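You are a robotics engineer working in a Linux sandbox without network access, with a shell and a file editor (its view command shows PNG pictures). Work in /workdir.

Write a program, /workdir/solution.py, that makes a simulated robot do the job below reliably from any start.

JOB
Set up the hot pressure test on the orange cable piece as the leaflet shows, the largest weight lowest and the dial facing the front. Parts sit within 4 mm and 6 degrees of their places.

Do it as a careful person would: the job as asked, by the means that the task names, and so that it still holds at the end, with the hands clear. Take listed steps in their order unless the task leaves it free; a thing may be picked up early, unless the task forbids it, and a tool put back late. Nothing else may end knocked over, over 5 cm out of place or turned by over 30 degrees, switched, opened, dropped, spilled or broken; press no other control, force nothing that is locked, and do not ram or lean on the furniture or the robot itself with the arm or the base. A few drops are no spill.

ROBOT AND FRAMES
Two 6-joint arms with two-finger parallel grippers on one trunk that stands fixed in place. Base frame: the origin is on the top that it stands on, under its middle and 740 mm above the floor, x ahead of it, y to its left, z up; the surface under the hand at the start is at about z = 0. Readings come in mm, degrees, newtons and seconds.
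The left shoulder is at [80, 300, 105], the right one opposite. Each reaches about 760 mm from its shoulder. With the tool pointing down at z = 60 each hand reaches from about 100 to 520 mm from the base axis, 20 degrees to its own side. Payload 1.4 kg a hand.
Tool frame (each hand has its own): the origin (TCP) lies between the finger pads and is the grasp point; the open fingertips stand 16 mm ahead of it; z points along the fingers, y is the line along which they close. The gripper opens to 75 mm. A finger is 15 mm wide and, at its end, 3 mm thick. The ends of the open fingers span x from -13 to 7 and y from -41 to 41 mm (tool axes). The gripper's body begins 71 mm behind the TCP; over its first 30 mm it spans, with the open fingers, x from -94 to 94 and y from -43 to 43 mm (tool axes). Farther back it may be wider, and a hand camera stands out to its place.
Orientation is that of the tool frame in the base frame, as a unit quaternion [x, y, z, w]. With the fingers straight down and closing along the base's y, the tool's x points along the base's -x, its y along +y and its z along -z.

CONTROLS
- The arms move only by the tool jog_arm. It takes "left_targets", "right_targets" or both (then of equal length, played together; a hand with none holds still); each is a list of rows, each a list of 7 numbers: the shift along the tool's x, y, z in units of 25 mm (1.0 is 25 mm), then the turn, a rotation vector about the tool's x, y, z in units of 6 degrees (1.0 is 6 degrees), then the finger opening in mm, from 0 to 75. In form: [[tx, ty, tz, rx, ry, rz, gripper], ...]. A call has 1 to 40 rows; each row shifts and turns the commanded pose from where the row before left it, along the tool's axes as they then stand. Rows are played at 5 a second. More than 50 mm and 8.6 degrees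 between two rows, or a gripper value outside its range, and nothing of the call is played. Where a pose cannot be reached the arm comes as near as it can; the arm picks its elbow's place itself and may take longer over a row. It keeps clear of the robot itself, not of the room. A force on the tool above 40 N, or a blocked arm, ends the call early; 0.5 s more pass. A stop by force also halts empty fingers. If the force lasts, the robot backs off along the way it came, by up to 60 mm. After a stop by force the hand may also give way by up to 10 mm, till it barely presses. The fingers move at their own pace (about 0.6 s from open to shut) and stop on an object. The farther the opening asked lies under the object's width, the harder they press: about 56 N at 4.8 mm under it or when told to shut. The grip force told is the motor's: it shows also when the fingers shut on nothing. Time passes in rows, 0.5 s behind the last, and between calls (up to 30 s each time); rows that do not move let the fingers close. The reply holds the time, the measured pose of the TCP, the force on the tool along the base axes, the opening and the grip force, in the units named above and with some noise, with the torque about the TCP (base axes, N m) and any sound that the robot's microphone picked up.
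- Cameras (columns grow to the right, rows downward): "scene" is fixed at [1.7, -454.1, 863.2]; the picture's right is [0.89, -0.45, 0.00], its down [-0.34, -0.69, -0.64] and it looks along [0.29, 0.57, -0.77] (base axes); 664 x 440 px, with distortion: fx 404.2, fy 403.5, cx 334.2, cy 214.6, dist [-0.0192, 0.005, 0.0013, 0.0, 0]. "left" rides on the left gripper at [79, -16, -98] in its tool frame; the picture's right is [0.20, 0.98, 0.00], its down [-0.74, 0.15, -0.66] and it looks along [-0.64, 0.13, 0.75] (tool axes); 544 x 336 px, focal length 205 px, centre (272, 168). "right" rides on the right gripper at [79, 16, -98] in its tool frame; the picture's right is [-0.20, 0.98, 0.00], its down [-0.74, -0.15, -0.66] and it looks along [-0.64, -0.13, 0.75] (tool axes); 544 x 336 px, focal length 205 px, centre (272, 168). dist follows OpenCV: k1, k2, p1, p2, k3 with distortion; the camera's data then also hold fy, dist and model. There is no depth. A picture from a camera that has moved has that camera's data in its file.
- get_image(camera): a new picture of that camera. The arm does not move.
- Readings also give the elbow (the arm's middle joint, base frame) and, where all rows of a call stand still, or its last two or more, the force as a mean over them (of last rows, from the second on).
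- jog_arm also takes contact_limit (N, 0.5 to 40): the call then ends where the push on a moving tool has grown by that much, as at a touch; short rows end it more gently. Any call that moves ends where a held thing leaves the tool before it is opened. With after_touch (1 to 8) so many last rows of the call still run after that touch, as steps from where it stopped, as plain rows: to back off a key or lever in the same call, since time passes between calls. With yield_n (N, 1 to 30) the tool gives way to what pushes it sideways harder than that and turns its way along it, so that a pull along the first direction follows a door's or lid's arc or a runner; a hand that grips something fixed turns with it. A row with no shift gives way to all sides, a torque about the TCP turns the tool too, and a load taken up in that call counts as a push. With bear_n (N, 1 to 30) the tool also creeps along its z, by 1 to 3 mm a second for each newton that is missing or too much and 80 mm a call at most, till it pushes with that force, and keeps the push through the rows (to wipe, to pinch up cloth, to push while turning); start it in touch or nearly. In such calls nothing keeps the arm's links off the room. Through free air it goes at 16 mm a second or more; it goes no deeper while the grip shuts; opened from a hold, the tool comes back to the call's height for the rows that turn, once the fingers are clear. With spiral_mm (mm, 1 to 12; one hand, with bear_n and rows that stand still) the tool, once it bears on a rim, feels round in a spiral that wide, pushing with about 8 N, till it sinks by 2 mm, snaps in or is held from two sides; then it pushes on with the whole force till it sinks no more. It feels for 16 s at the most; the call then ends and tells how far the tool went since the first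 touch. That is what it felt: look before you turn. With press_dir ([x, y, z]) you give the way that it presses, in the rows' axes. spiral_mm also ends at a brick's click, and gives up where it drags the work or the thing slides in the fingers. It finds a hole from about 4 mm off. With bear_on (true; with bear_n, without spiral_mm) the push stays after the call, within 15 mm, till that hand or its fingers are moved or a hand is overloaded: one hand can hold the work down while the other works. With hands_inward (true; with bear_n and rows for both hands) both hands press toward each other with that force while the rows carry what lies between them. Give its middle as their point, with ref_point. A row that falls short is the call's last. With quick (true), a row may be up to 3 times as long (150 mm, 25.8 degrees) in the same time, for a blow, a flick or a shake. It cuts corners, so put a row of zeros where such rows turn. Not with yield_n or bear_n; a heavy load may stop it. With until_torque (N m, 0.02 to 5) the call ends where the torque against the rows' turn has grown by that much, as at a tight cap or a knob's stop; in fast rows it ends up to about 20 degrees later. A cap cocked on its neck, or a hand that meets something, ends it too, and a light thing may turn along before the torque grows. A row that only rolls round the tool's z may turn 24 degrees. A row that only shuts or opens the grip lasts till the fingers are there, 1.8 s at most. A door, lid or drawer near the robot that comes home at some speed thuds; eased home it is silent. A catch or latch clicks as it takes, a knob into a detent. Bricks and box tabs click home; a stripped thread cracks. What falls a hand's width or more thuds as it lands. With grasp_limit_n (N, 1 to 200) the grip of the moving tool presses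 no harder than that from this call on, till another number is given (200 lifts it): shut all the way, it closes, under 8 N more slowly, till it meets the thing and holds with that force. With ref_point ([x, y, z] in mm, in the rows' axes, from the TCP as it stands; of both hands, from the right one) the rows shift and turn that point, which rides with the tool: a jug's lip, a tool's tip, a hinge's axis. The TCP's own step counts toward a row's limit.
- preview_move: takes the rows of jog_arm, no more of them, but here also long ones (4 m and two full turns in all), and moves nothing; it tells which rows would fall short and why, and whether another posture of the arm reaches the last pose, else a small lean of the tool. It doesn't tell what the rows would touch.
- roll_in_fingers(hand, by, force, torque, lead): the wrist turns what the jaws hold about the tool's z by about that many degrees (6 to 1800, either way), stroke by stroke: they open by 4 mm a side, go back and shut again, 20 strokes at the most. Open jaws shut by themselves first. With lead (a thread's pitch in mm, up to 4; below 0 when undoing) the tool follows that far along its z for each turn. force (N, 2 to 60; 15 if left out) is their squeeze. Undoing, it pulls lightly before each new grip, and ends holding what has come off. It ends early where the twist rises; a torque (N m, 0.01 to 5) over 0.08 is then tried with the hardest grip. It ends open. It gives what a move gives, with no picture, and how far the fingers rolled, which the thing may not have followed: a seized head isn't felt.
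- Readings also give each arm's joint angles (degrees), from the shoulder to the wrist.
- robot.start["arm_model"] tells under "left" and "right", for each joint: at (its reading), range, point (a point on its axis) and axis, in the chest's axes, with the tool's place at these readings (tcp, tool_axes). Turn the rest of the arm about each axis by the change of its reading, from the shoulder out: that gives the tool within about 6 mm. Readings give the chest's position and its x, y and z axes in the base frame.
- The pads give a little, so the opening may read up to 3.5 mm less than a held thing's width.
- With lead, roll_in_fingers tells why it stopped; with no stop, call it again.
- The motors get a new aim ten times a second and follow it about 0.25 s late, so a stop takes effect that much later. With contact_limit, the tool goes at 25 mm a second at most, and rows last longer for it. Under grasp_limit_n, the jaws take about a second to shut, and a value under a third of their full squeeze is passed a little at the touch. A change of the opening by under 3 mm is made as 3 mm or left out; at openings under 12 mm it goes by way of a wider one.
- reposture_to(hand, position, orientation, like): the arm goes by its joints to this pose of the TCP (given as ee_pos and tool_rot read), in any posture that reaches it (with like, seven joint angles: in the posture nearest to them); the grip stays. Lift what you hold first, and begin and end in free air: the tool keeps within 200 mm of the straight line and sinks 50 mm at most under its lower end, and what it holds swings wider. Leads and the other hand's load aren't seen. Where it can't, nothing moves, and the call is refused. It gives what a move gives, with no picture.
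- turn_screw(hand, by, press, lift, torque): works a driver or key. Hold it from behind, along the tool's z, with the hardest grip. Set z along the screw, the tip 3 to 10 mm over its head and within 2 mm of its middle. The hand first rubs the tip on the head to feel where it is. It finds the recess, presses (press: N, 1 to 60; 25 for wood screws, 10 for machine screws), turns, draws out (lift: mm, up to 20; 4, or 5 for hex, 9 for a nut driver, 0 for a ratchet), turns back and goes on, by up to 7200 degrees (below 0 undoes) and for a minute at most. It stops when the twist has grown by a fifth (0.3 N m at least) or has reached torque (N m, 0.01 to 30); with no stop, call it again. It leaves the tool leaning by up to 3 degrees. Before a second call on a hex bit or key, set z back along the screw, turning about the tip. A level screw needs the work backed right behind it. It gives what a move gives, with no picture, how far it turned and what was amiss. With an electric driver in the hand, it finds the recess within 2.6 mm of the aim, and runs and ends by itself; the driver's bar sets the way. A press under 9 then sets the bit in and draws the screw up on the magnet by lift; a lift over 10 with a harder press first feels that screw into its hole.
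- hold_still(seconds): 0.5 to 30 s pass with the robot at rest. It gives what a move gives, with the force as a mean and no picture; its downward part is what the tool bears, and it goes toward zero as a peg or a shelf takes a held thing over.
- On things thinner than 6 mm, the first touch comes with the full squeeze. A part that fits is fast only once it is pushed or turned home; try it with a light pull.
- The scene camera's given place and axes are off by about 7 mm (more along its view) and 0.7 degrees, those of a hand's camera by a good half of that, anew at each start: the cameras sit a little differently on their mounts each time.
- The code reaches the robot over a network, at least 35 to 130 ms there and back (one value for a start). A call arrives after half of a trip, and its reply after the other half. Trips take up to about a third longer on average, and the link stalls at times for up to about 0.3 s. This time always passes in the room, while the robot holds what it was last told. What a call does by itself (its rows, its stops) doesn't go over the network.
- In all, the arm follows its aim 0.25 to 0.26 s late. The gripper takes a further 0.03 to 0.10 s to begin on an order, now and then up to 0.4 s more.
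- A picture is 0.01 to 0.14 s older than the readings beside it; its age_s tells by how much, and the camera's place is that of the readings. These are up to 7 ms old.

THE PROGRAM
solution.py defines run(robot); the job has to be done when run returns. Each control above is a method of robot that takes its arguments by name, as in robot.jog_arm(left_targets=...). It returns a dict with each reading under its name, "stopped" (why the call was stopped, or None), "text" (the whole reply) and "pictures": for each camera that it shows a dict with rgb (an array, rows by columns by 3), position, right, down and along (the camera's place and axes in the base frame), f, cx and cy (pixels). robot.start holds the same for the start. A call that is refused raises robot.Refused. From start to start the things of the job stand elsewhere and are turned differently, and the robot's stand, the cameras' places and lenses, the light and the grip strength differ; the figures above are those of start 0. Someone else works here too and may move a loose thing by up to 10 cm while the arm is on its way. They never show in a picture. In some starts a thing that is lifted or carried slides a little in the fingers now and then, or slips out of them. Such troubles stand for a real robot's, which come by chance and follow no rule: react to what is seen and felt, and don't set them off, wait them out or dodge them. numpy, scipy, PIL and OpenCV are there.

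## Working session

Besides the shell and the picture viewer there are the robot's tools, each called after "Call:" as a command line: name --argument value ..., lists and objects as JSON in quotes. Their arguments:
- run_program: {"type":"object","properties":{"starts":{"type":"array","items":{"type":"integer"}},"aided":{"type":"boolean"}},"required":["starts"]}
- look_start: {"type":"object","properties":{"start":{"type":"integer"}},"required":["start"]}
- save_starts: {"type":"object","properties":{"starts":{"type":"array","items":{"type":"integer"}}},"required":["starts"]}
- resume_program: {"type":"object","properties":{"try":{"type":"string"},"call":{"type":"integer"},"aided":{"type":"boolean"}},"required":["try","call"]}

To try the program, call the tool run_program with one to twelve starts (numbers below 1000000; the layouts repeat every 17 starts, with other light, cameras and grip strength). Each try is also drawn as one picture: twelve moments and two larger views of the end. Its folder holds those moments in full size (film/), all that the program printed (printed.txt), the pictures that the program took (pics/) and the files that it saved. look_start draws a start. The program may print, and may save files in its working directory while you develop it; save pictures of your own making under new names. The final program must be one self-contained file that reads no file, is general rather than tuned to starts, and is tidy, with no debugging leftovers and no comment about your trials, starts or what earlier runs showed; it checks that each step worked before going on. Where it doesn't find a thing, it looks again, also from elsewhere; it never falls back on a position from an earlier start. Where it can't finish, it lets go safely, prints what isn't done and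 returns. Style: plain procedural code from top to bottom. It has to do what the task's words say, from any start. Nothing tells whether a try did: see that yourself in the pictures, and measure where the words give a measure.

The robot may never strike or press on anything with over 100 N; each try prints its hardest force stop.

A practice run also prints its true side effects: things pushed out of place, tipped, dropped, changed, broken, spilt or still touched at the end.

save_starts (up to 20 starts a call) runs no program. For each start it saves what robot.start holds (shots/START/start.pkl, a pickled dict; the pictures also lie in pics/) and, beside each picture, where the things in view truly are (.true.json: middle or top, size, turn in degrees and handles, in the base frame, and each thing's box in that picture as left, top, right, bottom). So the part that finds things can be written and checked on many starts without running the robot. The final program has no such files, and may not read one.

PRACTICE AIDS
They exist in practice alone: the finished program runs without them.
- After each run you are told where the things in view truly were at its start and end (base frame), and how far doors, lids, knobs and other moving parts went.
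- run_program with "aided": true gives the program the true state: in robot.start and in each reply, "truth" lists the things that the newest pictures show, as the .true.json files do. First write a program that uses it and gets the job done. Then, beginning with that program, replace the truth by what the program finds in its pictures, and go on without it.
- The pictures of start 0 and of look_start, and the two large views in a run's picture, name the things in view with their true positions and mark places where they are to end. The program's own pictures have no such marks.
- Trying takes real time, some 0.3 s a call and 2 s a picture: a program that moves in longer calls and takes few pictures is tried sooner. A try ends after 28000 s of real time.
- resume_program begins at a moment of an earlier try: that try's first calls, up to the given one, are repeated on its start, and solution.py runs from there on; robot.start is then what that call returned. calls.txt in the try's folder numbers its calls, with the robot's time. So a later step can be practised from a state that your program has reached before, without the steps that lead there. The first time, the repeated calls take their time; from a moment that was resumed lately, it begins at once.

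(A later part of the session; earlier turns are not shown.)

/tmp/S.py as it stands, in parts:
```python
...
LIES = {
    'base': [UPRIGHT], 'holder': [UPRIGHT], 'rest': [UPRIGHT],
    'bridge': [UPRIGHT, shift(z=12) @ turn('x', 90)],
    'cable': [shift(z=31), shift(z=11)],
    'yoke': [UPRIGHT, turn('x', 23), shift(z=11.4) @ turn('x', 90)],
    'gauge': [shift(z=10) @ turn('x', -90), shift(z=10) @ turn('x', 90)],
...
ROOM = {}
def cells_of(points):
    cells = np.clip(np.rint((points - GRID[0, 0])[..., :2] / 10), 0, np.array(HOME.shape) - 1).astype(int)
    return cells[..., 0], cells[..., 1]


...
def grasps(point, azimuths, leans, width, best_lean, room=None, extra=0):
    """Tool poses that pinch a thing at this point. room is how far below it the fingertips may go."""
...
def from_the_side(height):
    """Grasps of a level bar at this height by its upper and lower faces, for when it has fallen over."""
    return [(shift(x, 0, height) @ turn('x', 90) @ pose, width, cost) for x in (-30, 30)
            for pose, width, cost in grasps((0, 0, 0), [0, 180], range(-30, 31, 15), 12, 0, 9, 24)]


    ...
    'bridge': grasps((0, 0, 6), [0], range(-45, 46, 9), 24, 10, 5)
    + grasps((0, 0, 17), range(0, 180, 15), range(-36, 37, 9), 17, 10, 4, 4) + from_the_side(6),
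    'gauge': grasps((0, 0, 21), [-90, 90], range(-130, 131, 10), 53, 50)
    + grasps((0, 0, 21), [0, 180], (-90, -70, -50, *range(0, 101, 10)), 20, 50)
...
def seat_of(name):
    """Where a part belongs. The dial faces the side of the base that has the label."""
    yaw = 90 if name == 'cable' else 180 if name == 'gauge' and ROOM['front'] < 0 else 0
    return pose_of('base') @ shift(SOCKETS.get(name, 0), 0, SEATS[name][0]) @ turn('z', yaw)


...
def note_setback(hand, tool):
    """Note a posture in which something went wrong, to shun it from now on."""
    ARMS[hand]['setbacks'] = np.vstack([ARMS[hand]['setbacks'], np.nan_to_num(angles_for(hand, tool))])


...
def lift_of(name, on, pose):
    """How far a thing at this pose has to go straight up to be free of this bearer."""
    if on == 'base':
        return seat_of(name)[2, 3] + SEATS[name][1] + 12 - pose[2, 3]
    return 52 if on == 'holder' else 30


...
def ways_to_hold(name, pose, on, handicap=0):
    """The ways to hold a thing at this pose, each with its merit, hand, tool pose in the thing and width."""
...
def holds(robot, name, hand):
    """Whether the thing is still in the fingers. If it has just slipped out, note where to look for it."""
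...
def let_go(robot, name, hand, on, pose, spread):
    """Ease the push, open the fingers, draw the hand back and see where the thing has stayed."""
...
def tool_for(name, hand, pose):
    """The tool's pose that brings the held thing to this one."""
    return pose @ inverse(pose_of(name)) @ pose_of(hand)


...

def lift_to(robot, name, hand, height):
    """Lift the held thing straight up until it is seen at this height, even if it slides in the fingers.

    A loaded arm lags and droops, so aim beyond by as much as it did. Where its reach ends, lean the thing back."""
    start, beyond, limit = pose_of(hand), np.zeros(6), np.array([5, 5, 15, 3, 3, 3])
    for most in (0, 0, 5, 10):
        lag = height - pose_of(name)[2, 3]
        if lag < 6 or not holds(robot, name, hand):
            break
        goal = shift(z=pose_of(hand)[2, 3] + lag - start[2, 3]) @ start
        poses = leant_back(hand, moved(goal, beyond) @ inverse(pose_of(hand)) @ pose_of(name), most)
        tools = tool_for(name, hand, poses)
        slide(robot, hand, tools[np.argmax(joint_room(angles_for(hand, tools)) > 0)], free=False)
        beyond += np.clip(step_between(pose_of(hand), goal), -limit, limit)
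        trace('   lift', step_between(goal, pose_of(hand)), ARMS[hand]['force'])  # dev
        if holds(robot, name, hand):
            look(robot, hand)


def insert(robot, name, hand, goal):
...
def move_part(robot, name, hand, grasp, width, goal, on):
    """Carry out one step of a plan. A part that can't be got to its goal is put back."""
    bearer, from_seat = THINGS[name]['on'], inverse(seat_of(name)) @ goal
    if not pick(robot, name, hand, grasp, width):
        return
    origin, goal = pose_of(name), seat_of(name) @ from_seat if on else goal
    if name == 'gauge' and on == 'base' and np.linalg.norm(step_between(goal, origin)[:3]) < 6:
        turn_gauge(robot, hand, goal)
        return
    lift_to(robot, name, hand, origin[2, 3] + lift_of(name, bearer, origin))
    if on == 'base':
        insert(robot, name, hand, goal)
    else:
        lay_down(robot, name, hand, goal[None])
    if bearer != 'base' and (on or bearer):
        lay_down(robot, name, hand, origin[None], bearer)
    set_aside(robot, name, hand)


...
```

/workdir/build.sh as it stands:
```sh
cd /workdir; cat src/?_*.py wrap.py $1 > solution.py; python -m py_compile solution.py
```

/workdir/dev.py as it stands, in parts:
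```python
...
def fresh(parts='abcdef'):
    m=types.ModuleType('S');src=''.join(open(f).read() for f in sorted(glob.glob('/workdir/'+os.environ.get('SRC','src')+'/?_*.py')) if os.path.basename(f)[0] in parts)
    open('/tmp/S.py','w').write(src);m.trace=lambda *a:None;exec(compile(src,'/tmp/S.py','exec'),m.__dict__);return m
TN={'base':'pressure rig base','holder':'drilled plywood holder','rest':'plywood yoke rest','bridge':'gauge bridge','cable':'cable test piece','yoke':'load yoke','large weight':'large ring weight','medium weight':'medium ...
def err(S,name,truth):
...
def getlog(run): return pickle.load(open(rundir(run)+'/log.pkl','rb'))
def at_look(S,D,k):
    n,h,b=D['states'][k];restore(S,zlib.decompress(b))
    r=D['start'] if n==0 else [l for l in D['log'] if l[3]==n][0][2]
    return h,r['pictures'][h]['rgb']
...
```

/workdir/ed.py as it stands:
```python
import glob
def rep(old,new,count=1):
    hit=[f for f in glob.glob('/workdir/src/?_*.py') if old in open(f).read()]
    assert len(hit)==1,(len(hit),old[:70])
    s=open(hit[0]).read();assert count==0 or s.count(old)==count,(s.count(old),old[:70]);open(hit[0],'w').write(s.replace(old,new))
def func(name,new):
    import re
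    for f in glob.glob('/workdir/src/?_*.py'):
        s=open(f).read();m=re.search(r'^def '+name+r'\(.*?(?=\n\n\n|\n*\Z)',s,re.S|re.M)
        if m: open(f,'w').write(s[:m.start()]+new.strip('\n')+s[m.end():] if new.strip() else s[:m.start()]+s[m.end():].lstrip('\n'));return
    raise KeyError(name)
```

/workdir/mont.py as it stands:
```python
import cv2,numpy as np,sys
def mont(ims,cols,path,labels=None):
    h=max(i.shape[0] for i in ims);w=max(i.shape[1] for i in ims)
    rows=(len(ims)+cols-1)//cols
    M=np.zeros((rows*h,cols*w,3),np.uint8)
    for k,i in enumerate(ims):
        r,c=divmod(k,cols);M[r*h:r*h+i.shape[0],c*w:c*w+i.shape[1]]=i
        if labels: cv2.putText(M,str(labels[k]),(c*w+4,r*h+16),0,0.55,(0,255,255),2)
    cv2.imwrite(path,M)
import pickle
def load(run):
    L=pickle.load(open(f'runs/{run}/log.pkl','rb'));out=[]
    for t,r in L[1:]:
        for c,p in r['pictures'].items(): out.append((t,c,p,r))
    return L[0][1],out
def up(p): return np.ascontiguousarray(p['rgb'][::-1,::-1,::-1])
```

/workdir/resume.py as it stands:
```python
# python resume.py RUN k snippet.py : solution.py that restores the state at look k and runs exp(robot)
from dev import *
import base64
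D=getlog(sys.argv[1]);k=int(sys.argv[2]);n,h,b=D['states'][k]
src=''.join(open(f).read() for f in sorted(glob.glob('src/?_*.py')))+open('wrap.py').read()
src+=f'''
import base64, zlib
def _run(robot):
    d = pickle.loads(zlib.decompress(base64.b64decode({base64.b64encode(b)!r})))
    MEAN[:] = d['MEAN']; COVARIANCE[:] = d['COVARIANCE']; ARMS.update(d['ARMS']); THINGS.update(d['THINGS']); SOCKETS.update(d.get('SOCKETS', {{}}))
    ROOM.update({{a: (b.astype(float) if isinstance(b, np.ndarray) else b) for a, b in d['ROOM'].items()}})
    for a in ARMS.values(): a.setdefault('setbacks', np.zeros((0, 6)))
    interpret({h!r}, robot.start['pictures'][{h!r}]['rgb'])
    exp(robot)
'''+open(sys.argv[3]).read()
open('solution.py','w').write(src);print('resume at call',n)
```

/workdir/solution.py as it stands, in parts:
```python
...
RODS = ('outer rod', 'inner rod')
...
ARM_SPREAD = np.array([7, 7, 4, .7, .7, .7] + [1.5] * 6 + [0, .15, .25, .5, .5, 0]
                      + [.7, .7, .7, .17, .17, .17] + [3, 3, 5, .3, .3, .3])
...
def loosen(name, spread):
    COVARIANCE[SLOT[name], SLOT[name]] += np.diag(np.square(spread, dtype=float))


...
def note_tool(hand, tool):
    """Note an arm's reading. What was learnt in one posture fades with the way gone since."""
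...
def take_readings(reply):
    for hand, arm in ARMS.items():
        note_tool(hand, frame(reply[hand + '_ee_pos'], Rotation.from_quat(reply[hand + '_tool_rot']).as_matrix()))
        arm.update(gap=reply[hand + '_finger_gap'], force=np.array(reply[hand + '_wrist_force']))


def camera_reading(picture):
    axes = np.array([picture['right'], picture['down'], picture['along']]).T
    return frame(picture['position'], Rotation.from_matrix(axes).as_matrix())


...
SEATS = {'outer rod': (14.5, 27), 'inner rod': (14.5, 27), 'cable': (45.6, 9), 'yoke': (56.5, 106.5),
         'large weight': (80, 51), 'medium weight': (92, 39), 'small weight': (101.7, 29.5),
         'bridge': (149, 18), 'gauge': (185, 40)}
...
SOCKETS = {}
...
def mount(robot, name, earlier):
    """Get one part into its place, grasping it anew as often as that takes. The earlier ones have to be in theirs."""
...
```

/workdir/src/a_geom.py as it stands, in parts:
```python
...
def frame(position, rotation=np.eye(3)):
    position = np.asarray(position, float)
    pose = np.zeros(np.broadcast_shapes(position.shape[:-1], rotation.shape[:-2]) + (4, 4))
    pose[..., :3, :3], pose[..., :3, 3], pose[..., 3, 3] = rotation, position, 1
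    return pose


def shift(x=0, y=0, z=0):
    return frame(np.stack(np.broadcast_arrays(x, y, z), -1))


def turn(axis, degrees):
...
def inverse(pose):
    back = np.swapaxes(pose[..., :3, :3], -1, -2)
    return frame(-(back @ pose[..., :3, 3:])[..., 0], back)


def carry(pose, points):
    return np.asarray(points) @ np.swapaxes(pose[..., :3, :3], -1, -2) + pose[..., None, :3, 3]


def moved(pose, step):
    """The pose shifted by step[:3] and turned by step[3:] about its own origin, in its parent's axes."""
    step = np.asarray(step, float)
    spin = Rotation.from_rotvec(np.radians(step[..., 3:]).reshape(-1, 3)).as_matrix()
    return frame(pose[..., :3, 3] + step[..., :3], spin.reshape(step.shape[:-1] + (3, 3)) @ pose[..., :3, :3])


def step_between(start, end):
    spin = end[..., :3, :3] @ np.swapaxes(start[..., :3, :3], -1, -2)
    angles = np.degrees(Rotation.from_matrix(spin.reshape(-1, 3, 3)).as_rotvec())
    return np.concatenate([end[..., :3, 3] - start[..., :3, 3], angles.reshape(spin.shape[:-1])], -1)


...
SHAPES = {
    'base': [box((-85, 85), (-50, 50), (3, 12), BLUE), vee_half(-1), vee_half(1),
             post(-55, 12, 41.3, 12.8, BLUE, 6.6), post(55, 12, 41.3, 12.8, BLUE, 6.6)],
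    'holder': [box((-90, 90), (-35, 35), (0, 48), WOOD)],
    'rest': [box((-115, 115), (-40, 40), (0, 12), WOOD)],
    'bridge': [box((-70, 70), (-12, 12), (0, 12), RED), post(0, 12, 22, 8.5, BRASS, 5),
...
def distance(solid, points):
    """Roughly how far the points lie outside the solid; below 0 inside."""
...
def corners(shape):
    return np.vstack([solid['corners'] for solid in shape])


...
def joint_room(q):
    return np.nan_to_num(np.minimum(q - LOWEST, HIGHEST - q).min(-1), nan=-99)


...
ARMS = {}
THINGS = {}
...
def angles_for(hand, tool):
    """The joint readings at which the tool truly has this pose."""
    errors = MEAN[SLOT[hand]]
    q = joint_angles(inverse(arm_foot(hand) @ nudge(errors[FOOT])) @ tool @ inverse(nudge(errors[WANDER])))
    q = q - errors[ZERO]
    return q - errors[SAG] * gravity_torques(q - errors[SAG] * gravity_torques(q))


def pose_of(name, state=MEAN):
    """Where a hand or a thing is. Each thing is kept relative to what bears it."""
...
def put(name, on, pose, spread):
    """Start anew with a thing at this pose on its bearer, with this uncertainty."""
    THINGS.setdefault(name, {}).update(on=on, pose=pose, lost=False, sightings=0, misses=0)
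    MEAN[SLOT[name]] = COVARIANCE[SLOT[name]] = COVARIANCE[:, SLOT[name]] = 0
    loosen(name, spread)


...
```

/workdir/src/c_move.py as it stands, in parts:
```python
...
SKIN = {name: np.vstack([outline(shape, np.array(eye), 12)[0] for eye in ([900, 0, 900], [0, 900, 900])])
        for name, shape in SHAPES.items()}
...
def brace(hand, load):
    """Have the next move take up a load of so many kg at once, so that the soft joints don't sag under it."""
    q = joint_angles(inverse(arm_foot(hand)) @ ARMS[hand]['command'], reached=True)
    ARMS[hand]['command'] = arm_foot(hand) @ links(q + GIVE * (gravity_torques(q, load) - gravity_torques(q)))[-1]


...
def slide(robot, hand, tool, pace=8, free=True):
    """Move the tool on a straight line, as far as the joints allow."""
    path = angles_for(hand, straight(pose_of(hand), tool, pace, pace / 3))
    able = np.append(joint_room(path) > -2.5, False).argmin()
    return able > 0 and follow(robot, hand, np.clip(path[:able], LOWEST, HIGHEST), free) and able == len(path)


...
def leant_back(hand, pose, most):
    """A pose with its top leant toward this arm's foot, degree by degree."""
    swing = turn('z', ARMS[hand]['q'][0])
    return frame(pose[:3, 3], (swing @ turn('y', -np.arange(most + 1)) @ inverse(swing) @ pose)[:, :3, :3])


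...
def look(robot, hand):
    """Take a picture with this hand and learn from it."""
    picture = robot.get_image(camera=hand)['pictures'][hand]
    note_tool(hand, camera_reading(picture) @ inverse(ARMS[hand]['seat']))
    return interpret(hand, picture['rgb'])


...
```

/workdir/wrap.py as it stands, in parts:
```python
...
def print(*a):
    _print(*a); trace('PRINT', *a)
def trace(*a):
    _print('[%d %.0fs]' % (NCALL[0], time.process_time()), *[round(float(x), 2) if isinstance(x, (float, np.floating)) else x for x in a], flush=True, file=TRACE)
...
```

```bash
cd /workdir; export OMP_NUM_THREADS=1; cat > e.py <<'EOF'
from ed import *
func('lift_to','''
def lift_to(robot, name, hand, height):
    """Lift the held thing straight up to this height, even if it slides in the fingers. Gives how far it fell short.

    A loaded arm lags and droops, so aim beyond by as much as it did. Where its reach ends, lean the thing back."""
    goal, beyond = shift(z=height - pose_of(name)[2, 3]) @ pose_of(hand), np.zeros(6)
    for most in (0, 0, 5, 10):
        if (goal - pose_of(hand))[2, 3] < 6 or not holds(robot, name, hand):
            break
        poses = leant_back(hand, moved(goal, beyond) @ inverse(pose_of(hand)) @ pose_of(name), most)
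        tools = tool_for(name, hand, poses)
        slide(robot, hand, tools[np.argmax(joint_room(angles_for(hand, tools)) > 0)], free=False)
        beyond += np.clip(step_between(pose_of(hand), goal), [-5, -5, -15, -3, -3, -3], [5, 5, 15, 3, 3, 3])
        trace('   lift', step_between(goal, pose_of(hand)), ARMS[hand]['force'])  # dev
        if holds(robot, name, hand):
            look(robot, hand)
            goal[2, 3] = max(goal[2, 3], height + (pose_of(hand) - pose_of(name))[2, 3])
    return (goal - pose_of(hand))[2, 3]
''')
rep('''    origin, goal = pose_of(name), seat_of(name) @ from_seat if on else goal
''','''    origin, tool, goal = pose_of(name), pose_of(hand), seat_of(name) @ from_seat if on else goal
''')
rep('''    lift_to(robot, name, hand, origin[2, 3] + lift_of(name, bearer, origin))
    if on == 'base':
''','''    if bearer:
        brace(hand, 0.16)
    short = lift_to(robot, name, hand, origin[2, 3] + lift_of(name, bearer, origin))
    if bearer and short > 14 and holds(robot, name, hand):
        print(f'The {name} did not come free.')
        note_setback(hand, tool)
        slide(robot, hand, tool, free=False)
        let_go(robot, name, hand, bearer, origin, [2] * 6)
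    elif on == 'base':
''')
EOF
python e.py; bash build.sh
cat > t63.py <<'EOF'
from dev import *
S=fresh();rng=np.random.default_rng(0)
runs='028_start136 029_start137 029_start138 029_start139 028_start140 028_start141 029_start142 029_start143 028_start127 028_start128 028_start129 028_start130 028_start131 028_start132 028_start133 028_start134 028_start135'.split()
for r in runs:
    D=getlog(r)
    for name in ['cable','yoke',*S.WEIGHTS,'bridge','gauge']:
        # last state in which the part still lay at its first place
        k=next(k for k,(n,h,b) in enumerate(D['states']) if pickle.loads(zlib.decompress(b))['THINGS'].get(name,{}).get('on') in('left','right'))
        at_look(S,D,k-3);p0=S.pose_of(name)
        if S.THINGS[name]['on']: continue
        d0=np.hypot(p0[0,3]-60,abs(p0[1,3])-300)
        if d0<440: continue
        res=[]
        for i in range(24):
            a=rng.uniform(0,6.283);p=S.shift(*(rng.uniform(50,100)*np.array([np.cos(a),np.sin(a)])))@S.frame(p0[:3,3],S.turn('z',rng.uniform(-20,20))[:3,:3]@p0[:3,:3])
            if name=='cable': p[2,3]=11
            pts=S.carry(p,S.SKIN[name])
            if min(S.distance(s,S.carry(S.inverse(S.pose_of(o)),pts)).min() for o in S.THINGS if o!=name for s in S.SHAPES[o])<10 or S.ROOM['space'][S.cells_of(pts)].min()<10: continue
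            d=np.hypot(p[0,3]-60,abs(p[1,3])-300)
            if d<500: res.append((d,1));continue
            S.put(name,None,p,np.zeros(6));res.append((d,len(S.ways_to_hold(name,p,None))>0))
        res=np.array(res).reshape(-1,2)
        print(int(r.split('start')[1])%17,name,round(d0),'ok %d/%d'%(res[:,1].sum(),len(res)),'fail at',np.sort(res[res[:,1]==0,0]).round(),flush=True)
EOF
time python t63.py
```

```text
0 yoke 466 ok 10/10 fail at []
1 bridge 455 ok 1/1 fail at []
2 gauge 491 ok 16/16 fail at []
3 gauge 460 ok 11/11 fail at []
4 bridge 596 ok 8/20 fail at [623. 623. 624. 637. 641. 641. 648. 650. 656. 660. 671. 680.]
6 yoke 468 ok 8/8 fail at []
7 gauge 452 ok 14/14 fail at []
10 gauge 495 ok 18/19 fail at [585.]
11 gauge 444 ok 13/13 fail at []
14 yoke 489 ok 3/3 fail at []
real	0m21.205s
user	0m19.322s
sys	0m1.358s
```

```bash
cd /workdir; export OMP_NUM_THREADS=1; cat > t64.py <<'EOF'
from dev import *
S=fresh();D=getlog('031_start174');at_look(S,D,18)
for n in list(S.THINGS):
    S.put(n,None,S.shift(0,0,-1000),np.zeros(6))
S.ROOM['space'][:]=500
for name,lie in [('bridge',S.LIES['bridge'][0]),('gauge',S.LIES['gauge'][0]),('large weight',np.eye(4)),('small weight',np.eye(4)),('cable',S.LIES['cable'][1]),('yoke',S.LIES['yoke'][2]),('yoke',S.LIES['yoke'][1]),('outer rod',S.LIES['outer rod'][0])]:
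    if len(sys.argv)>1 and name not in sys.argv[1]: continue
    e=S.corners(S.SHAPES[name]);mid=lie[:3]@[*(e.min(0)+e.max(0))/2,1];row=[]
    for d in range(560,721,20):
        ok=0;yaws=[0] if 'weight' in name else range(0,360,30)
        for yaw in yaws:
            p=S.shift(60+d,300)@S.turn('z',yaw)@S.shift(-mid[0],-mid[1])@lie
            S.put(name,None,p,np.zeros(6));ok+=len(S.ways_to_hold(name,p,None))>0
        row.append('%d:%d/%d'%(d,ok,len(yaws)))
    S.put(name,None,S.shift(0,0,-1000),np.zeros(6));print(name,*row,flush=True)
EOF
python t64.py; cat > e.py <<'EOF'
from ed import *
rep('''    + grasps((0, 0, 17), range(0, 180, 15), range(-36, 37, 9), 17, 10, 4, 4) + from_the_side(6),''','''    + grasps((0, 0, 17), range(0, 180, 15), range(-36, 37, 9), 17, 10, 4, 4)
    + grasps((0, 0, 17), range(0, 180, 15), (45, 52), 17, 10, 4, 24) + from_the_side(6),''')
EOF
python e.py; python t64.py bridge
```

```text
bridge 560:12/12 580:12/12 600:12/12 620:12/12 640:6/12 660:2/12 680:0/12 700:0/12 720:0/12
gauge 560:12/12 580:10/12 600:8/12 620:4/12 640:3/12 660:1/12 680:0/12 700:0/12 720:0/12
large weight 560:1/1 580:1/1 600:1/1 620:1/1 640:1/1 660:0/1 680:0/1 700:0/1 720:0/1
small weight 560:1/1 580:1/1 600:1/1 620:1/1 640:1/1 660:0/1 680:0/1 700:0/1 720:0/1
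cable 560:12/12 580:10/12 600:10/12 620:10/12 640:10/12 660:6/12 680:6/12 700:6/12 720:0/12
yoke 560:11/12 580:9/12 600:9/12 620:9/12 640:7/12 660:5/12 680:5/12 700:0/12 720:0/12
yoke 560:12/12 580:12/12 600:12/12 620:12/12 640:12/12 660:12/12 680:11/12 700:9/12 720:9/12
outer rod 560:9/12 580:5/12 600:5/12 620:3/12 640:3/12 660:1/12 680:0/12 700:0/12 720:0/12
bridge 560:12/12 580:12/12 600:12/12 620:12/12 640:12/12 660:12/12 680:12/12 700:0/12 720:0/12
```

```bash
cd /workdir; export OMP_NUM_THREADS=1; grep -n "seated? small\|plan bridge" runs/031_start174/trace.txt | head -4; grep -B3 "seated? small" runs/031_start174/trace.txt | grep look | head -2 | cut -c1-60; sed -n 394,398p runs/030_start174/calls.txt
```

```text
206:[331 79s] seated? small weight [ 1.2 -0.6 -0.4 -0.3 -0.1 -0. ]
207:[331 79s] seated? small weight [ 1.2 -0.6 -0.4 -0.3 -0.1 -0. ]
209:[331 80s] plan bridge left 24 base lean 44.96
300:[441 124s] seated? small weight [ 1.1 -0.5 -0.5 -0.4  0.3 -0. ]
[327 79s]    look 82 r bas+75/169 bri+96/37 cab+97/59 yok+87
[331 79s]    look 83 r bas+78/99 bri+98/66 cab+97/27 yok+89/
394 756.0 s get_image
395 763.4 s jog_arm
396 763.5 s get_image
397 767.9 s jog_arm
398 768.0 s get_image
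```

```bash
cd /workdir; export OMP_NUM_THREADS=1; cat > x_far.py <<'EOF'
def exp(robot):
    for hand, arm in ARMS.items():
        note_tool(hand, camera_reading(robot.start['pictures']['left']) @ inverse(arm['seat'])) if hand=='left' else None
    try: take_readings(robot.start)
    except KeyError: print('no readings', list(robot.start))
    for hand, arm in ARMS.items():
        arm.update(command=arm['reading'], doubt=1, opening=round(arm['gap']))
        loosen(hand, np.r_[0.2 * ARM_SPREAD[:18], [2, 2, 2, 1, 1, 1], [0] * 6])
    put('holder', None, frame([585, -168, 0]) @ turn('z', 179), [3, 3, .3, .2, .2, 3])
    THINGS['bridge']['lost'] = True
    order = sorted(SOCKETS) + [n for n in SEATS if n not in RODS]
    print(mount(robot, 'bridge', order[:7]), mount(robot, 'gauge', order[:8]))
EOF
python resume.py 031_start174 83 x_far.py; sed -i "/^    interpret('right', robot.start/d" solution.py; tail -22 solution.py | cut -c1-150 | head -8
```

```text
resume at call 331
        trace('end')
        pickle.dump(dict(start=dict(robot.start), log=LOG, states=STATES, final=state()), open('log.pkl', 'wb'))

import base64, zlib
def _run(robot):
    d = pickle.loads(zlib.decompress(base64.b64decode(b'eAHsvHk01WHUNmwmQ+Z5yDxExkiGs81D5nnMTEhCNCCZo5QyliFzkZImaToblQaFUJEhaSBEhszxed/nO55vvWt96/mev7
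    MEAN[:] = d['MEAN']; COVARIANCE[:] = d['COVARIANCE']; ARMS.update(d['ARMS']); THINGS.update(d['THINGS']); SOCKETS.update(d.get('SOCKETS', {}))
    ROOM.update({a: (b.astype(float) if isinstance(b, np.ndarray) else b) for a, b in d['ROOM'].items()})
```

Call:
resume_program --try "030_start174" --call 396 --aided false

```text
start 174: the program ran to its end; ended at 997 s after 122 calls; force stops 0; side effects: none; picture: runs/039_start174/film.png
truly, at the start (base frame, mm): guide rod middle [695.0, -137.0, 83.0], turned -166.0 degrees; guide rod middle [647.0, -149.0, 83.0], turned -166.0 degrees; cable test piece middle [133.0, -101.0, 31.0], turned -103.0 degrees; load yoke middle [77.0, 81.0, 37.0], turned 171.0 degrees; large ring weight middle [247.0, 19.0, 6.0], turned -155.0 degrees; medium ring weight middle [342.0, 58.0, 5.0], turned 139.0 degrees; small ring weight middle [146.0, 135.0, 4.0], turned -174.0 degrees; gauge bridge middle [621.0, 105.0, 11.0], turned -73.0 degrees; dent gauge middle [418.0, -156.0, 10.0], turned -59.0 degrees; leaflet middle [366.0, -373.0, 133.0], turned -176.0 degrees; plywood yoke rest middle [219.0, -121.0, 17.0], turned 167.0 degrees; pressure rig base middle [480.0, 0.0, 22.0], turned 180.0 degrees; drilled plywood holder middle [637.0, -151.0, 24.0], turned -166.0 degrees
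truly, at the end (base frame, mm): guide rod middle [535.0, 0.0, 91.0], turned -95.0 degrees; guide rod middle [425.0, 0.0, 91.0], turned -148.0 degrees; cable test piece middle [480.0, 0.0, 46.0], turned 90.0 degrees; load yoke middle [481.0, 0.0, 94.0], turned 0.0 degrees; large ring weight middle [481.0, 1.0, 86.0], turned -39.0 degrees; medium ring weight middle [481.0, 1.0, 97.0], turned 93.0 degrees; small ring weight middle [481.0, 0.0, 106.0], turned -180.0 degrees; gauge bridge middle [481.0, 0.0, 160.0], turned 0.0 degrees; dent gauge middle [480.0, 0.0, 185.0], turned -179.0 degrees; pressure rig base middle [480.0, 0.0, 22.0], turned 180.0 degrees; plywood yoke rest middle [219.0, -121.0, 17.0], turned 167.0 degrees; drilled plywood holder middle [585.0, -168.0, 24.0], turned 179.0 degrees; leaflet middle [366.0, -373.0, 133.0], turned -176.0 degrees
True True
```

```bash
cd /workdir; grep -v "   look" runs/039_start174/trace.txt | cut -c1-150 | head -70
```

```text
[2 3s] direct bridge 61 -944.79
[2 4s] via 61.48 104.25 [450. 210.   0.]
[2 4s] plan bridge left 17 None lean 51.94
[4 5s] pick bridge off [-1.9  0.2  0.2 -0.2  1.   0.1] to go [ 57.6 -21.7 -37.8  -0.1   0.1  -0. ]
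[7 5s] pick bridge off [-2.9  0.3  0.3 -0.1  1.3  0.4] to go [-3.2 -3.1 -0.8  0.   0.2  0.7]
[14 5s] gap 16.0 17
[15 5s]    lift [ -6.3   1.9 -11.7   0.6   2.    0.1] [-3.   1.  -2.9]
[17 6s]    lift [ 1.9 -1.   5.6 -0.2 -0.7 -0.1] [ 8.8 -1.5 -0.1]
[18 6s] lay bridge 16.69 [450. 210.   0.]
[27 7s]    lag [ 0.6 -0.5  3.8] [-2.4 -1.   2.4]
[28 7s]    lag [ 4.  -1.4  3.2] [-0.7 -0.2  2.2]
[29 7s]    lag [ 6.  -1.8  2.9] [-1.9 -0.1  2.7]
[30 7s]    lag [ 9.  -2.3  2.8] [-2.9  0.6  3.6]
[34 8s] direct bridge 60 104.06
[34 8s] plan bridge left 17 base lean 36.23
[36 10s] pick bridge off [-0.7  0.2 -0.1 -0.1  0.2 -0.1] to go [  6.4 -42.4 -68.2  -0.    1.7  -0.3]
[41 11s] pick bridge off [-0.5  0.3 -0.3 -0.1 -0.1 -0.3] to go [ 0.5 -1.1 -0.7  0.3 -0.3 -0.3]
[42 11s] gap 16.0 17
[43 11s]    lift [-1.4  0.7 -3.5 -0.   0.9  0.2] [ 1.   0.1 -2.8]
[44 12s] insert bridge merit 24.64 [0. 0.]
[46 13s] over [ 0.4 -3.5 20.5 -0.   0.3  0.8]
[51 14s] over [-0.4 -2.6 11.6 -0.4 -0.3  0.1]
[59 14s]    lag [ 1.3 -0.6  0. ] [ 3.4 -3.3  0.6]
[60 14s] down [ 1.1 -0.9 -0.  -0.1 -0.1  0.1] [ 3.4 -3.3  0.6]
[64 15s] seated? bridge [ 1.3 -1.7 -0.3 -1.1 -0.5  0.2]
[64 15s] seated? bridge [ 1.3 -1.7 -0.3 -1.1 -0.5  0.2]
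[64 17s] direct gauge 1427 69.75
[64 19s] via 91.86 67.96 [130. 100.  10.]
[64 19s] plan gauge right 53 base lean 10.01
[68 20s] pick gauge off [ 0.1 -0.4 -0.   0.  -0.   0. ] to go [ 15.6  10.1 -73.    0.   -0.6   0.4]
[71 23s] pick gauge off [ 0.2 -0.4 -0.   0.  -0.   0. ] to go [-0.1  1.9  0.3  0.3 -0.1  0. ]
[73 23s] gap 52.4 53
[74 23s]    lift [-1.4 -1.1 -6.  -0.3  1.  -0.1] [ 0.4 -0.5 -2.6]
[76 24s]    lift [ 0.7  0.5  0.3  0.  -0.4  0.1] [ 2.4 -0.1 -0.9]
[77 25s] insert gauge merit 19.2 [0. 0.]
[79 26s] over [ 2.9 -3.4 11.5 -3.1 -1.5 -1.5]
[85 27s] over [ 0.6  0.4  8.2 -0.5  0.2 -0.1]
[91 27s]    lag [0.6 0.6 0.6] [ 0.4 -0.9 -0.4]
[92 27s]    lag [0.4 0.7 0.2] [ 0.9  0.3 -0.4]
[93 28s] down [ 0.2 -1.  -0.  -0.4  0.2  0.1] [ 0.9  0.3 -0.4]
[99 29s] watch [-105.6  -58.5  216. ] [ 0.7  0.2 -0.7]
[101 30s] watch [-65.3 -92.8 211.9] [ 0.5 -0.4 -0.7]
[102 31s] seated? gauge [ 0.2 -2.9 -0.5  0.8 -0.2 75. ]
[102 34s] direct gauge 1423 105.25
[102 34s] plan gauge right 20 base lean 60.63
[106 35s] pick gauge off [ 0.  -0.1 -0.  -0.   0.   0.3] to go [ 17.3  63.5 -45.   -0.9   1.    0.6]
[110 36s] pick gauge off [-0.1 -0.2  0.3 -0.1  0.2  0.2] to go [-0.4  1.9 -1.2 -0.2  0.4 -0.2]
[112 36s] gap 19.5 20
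[114 37s] turned [-2.8 -1.2  1.3  1.2  1.1  0.5]
[119 38s] watch [ 91.7 -58.  182.8] [ 0.8 -0.2 -0.5]
[121 40s] watch [ -25.1 -109.9  350.1] [ 0.3 -0.9 -0.4]
[122 41s] seated? gauge [-1.4 -1.   1.2  0.6  1.2  0.6]
[122 41s] seated? gauge [-1.4 -1.   1.2  0.6  1.2  0.6]
[122 41s] PRINT True True
[122 41s] end
```

```bash
cd /workdir; bash build.sh
```

```text
(no output)
```

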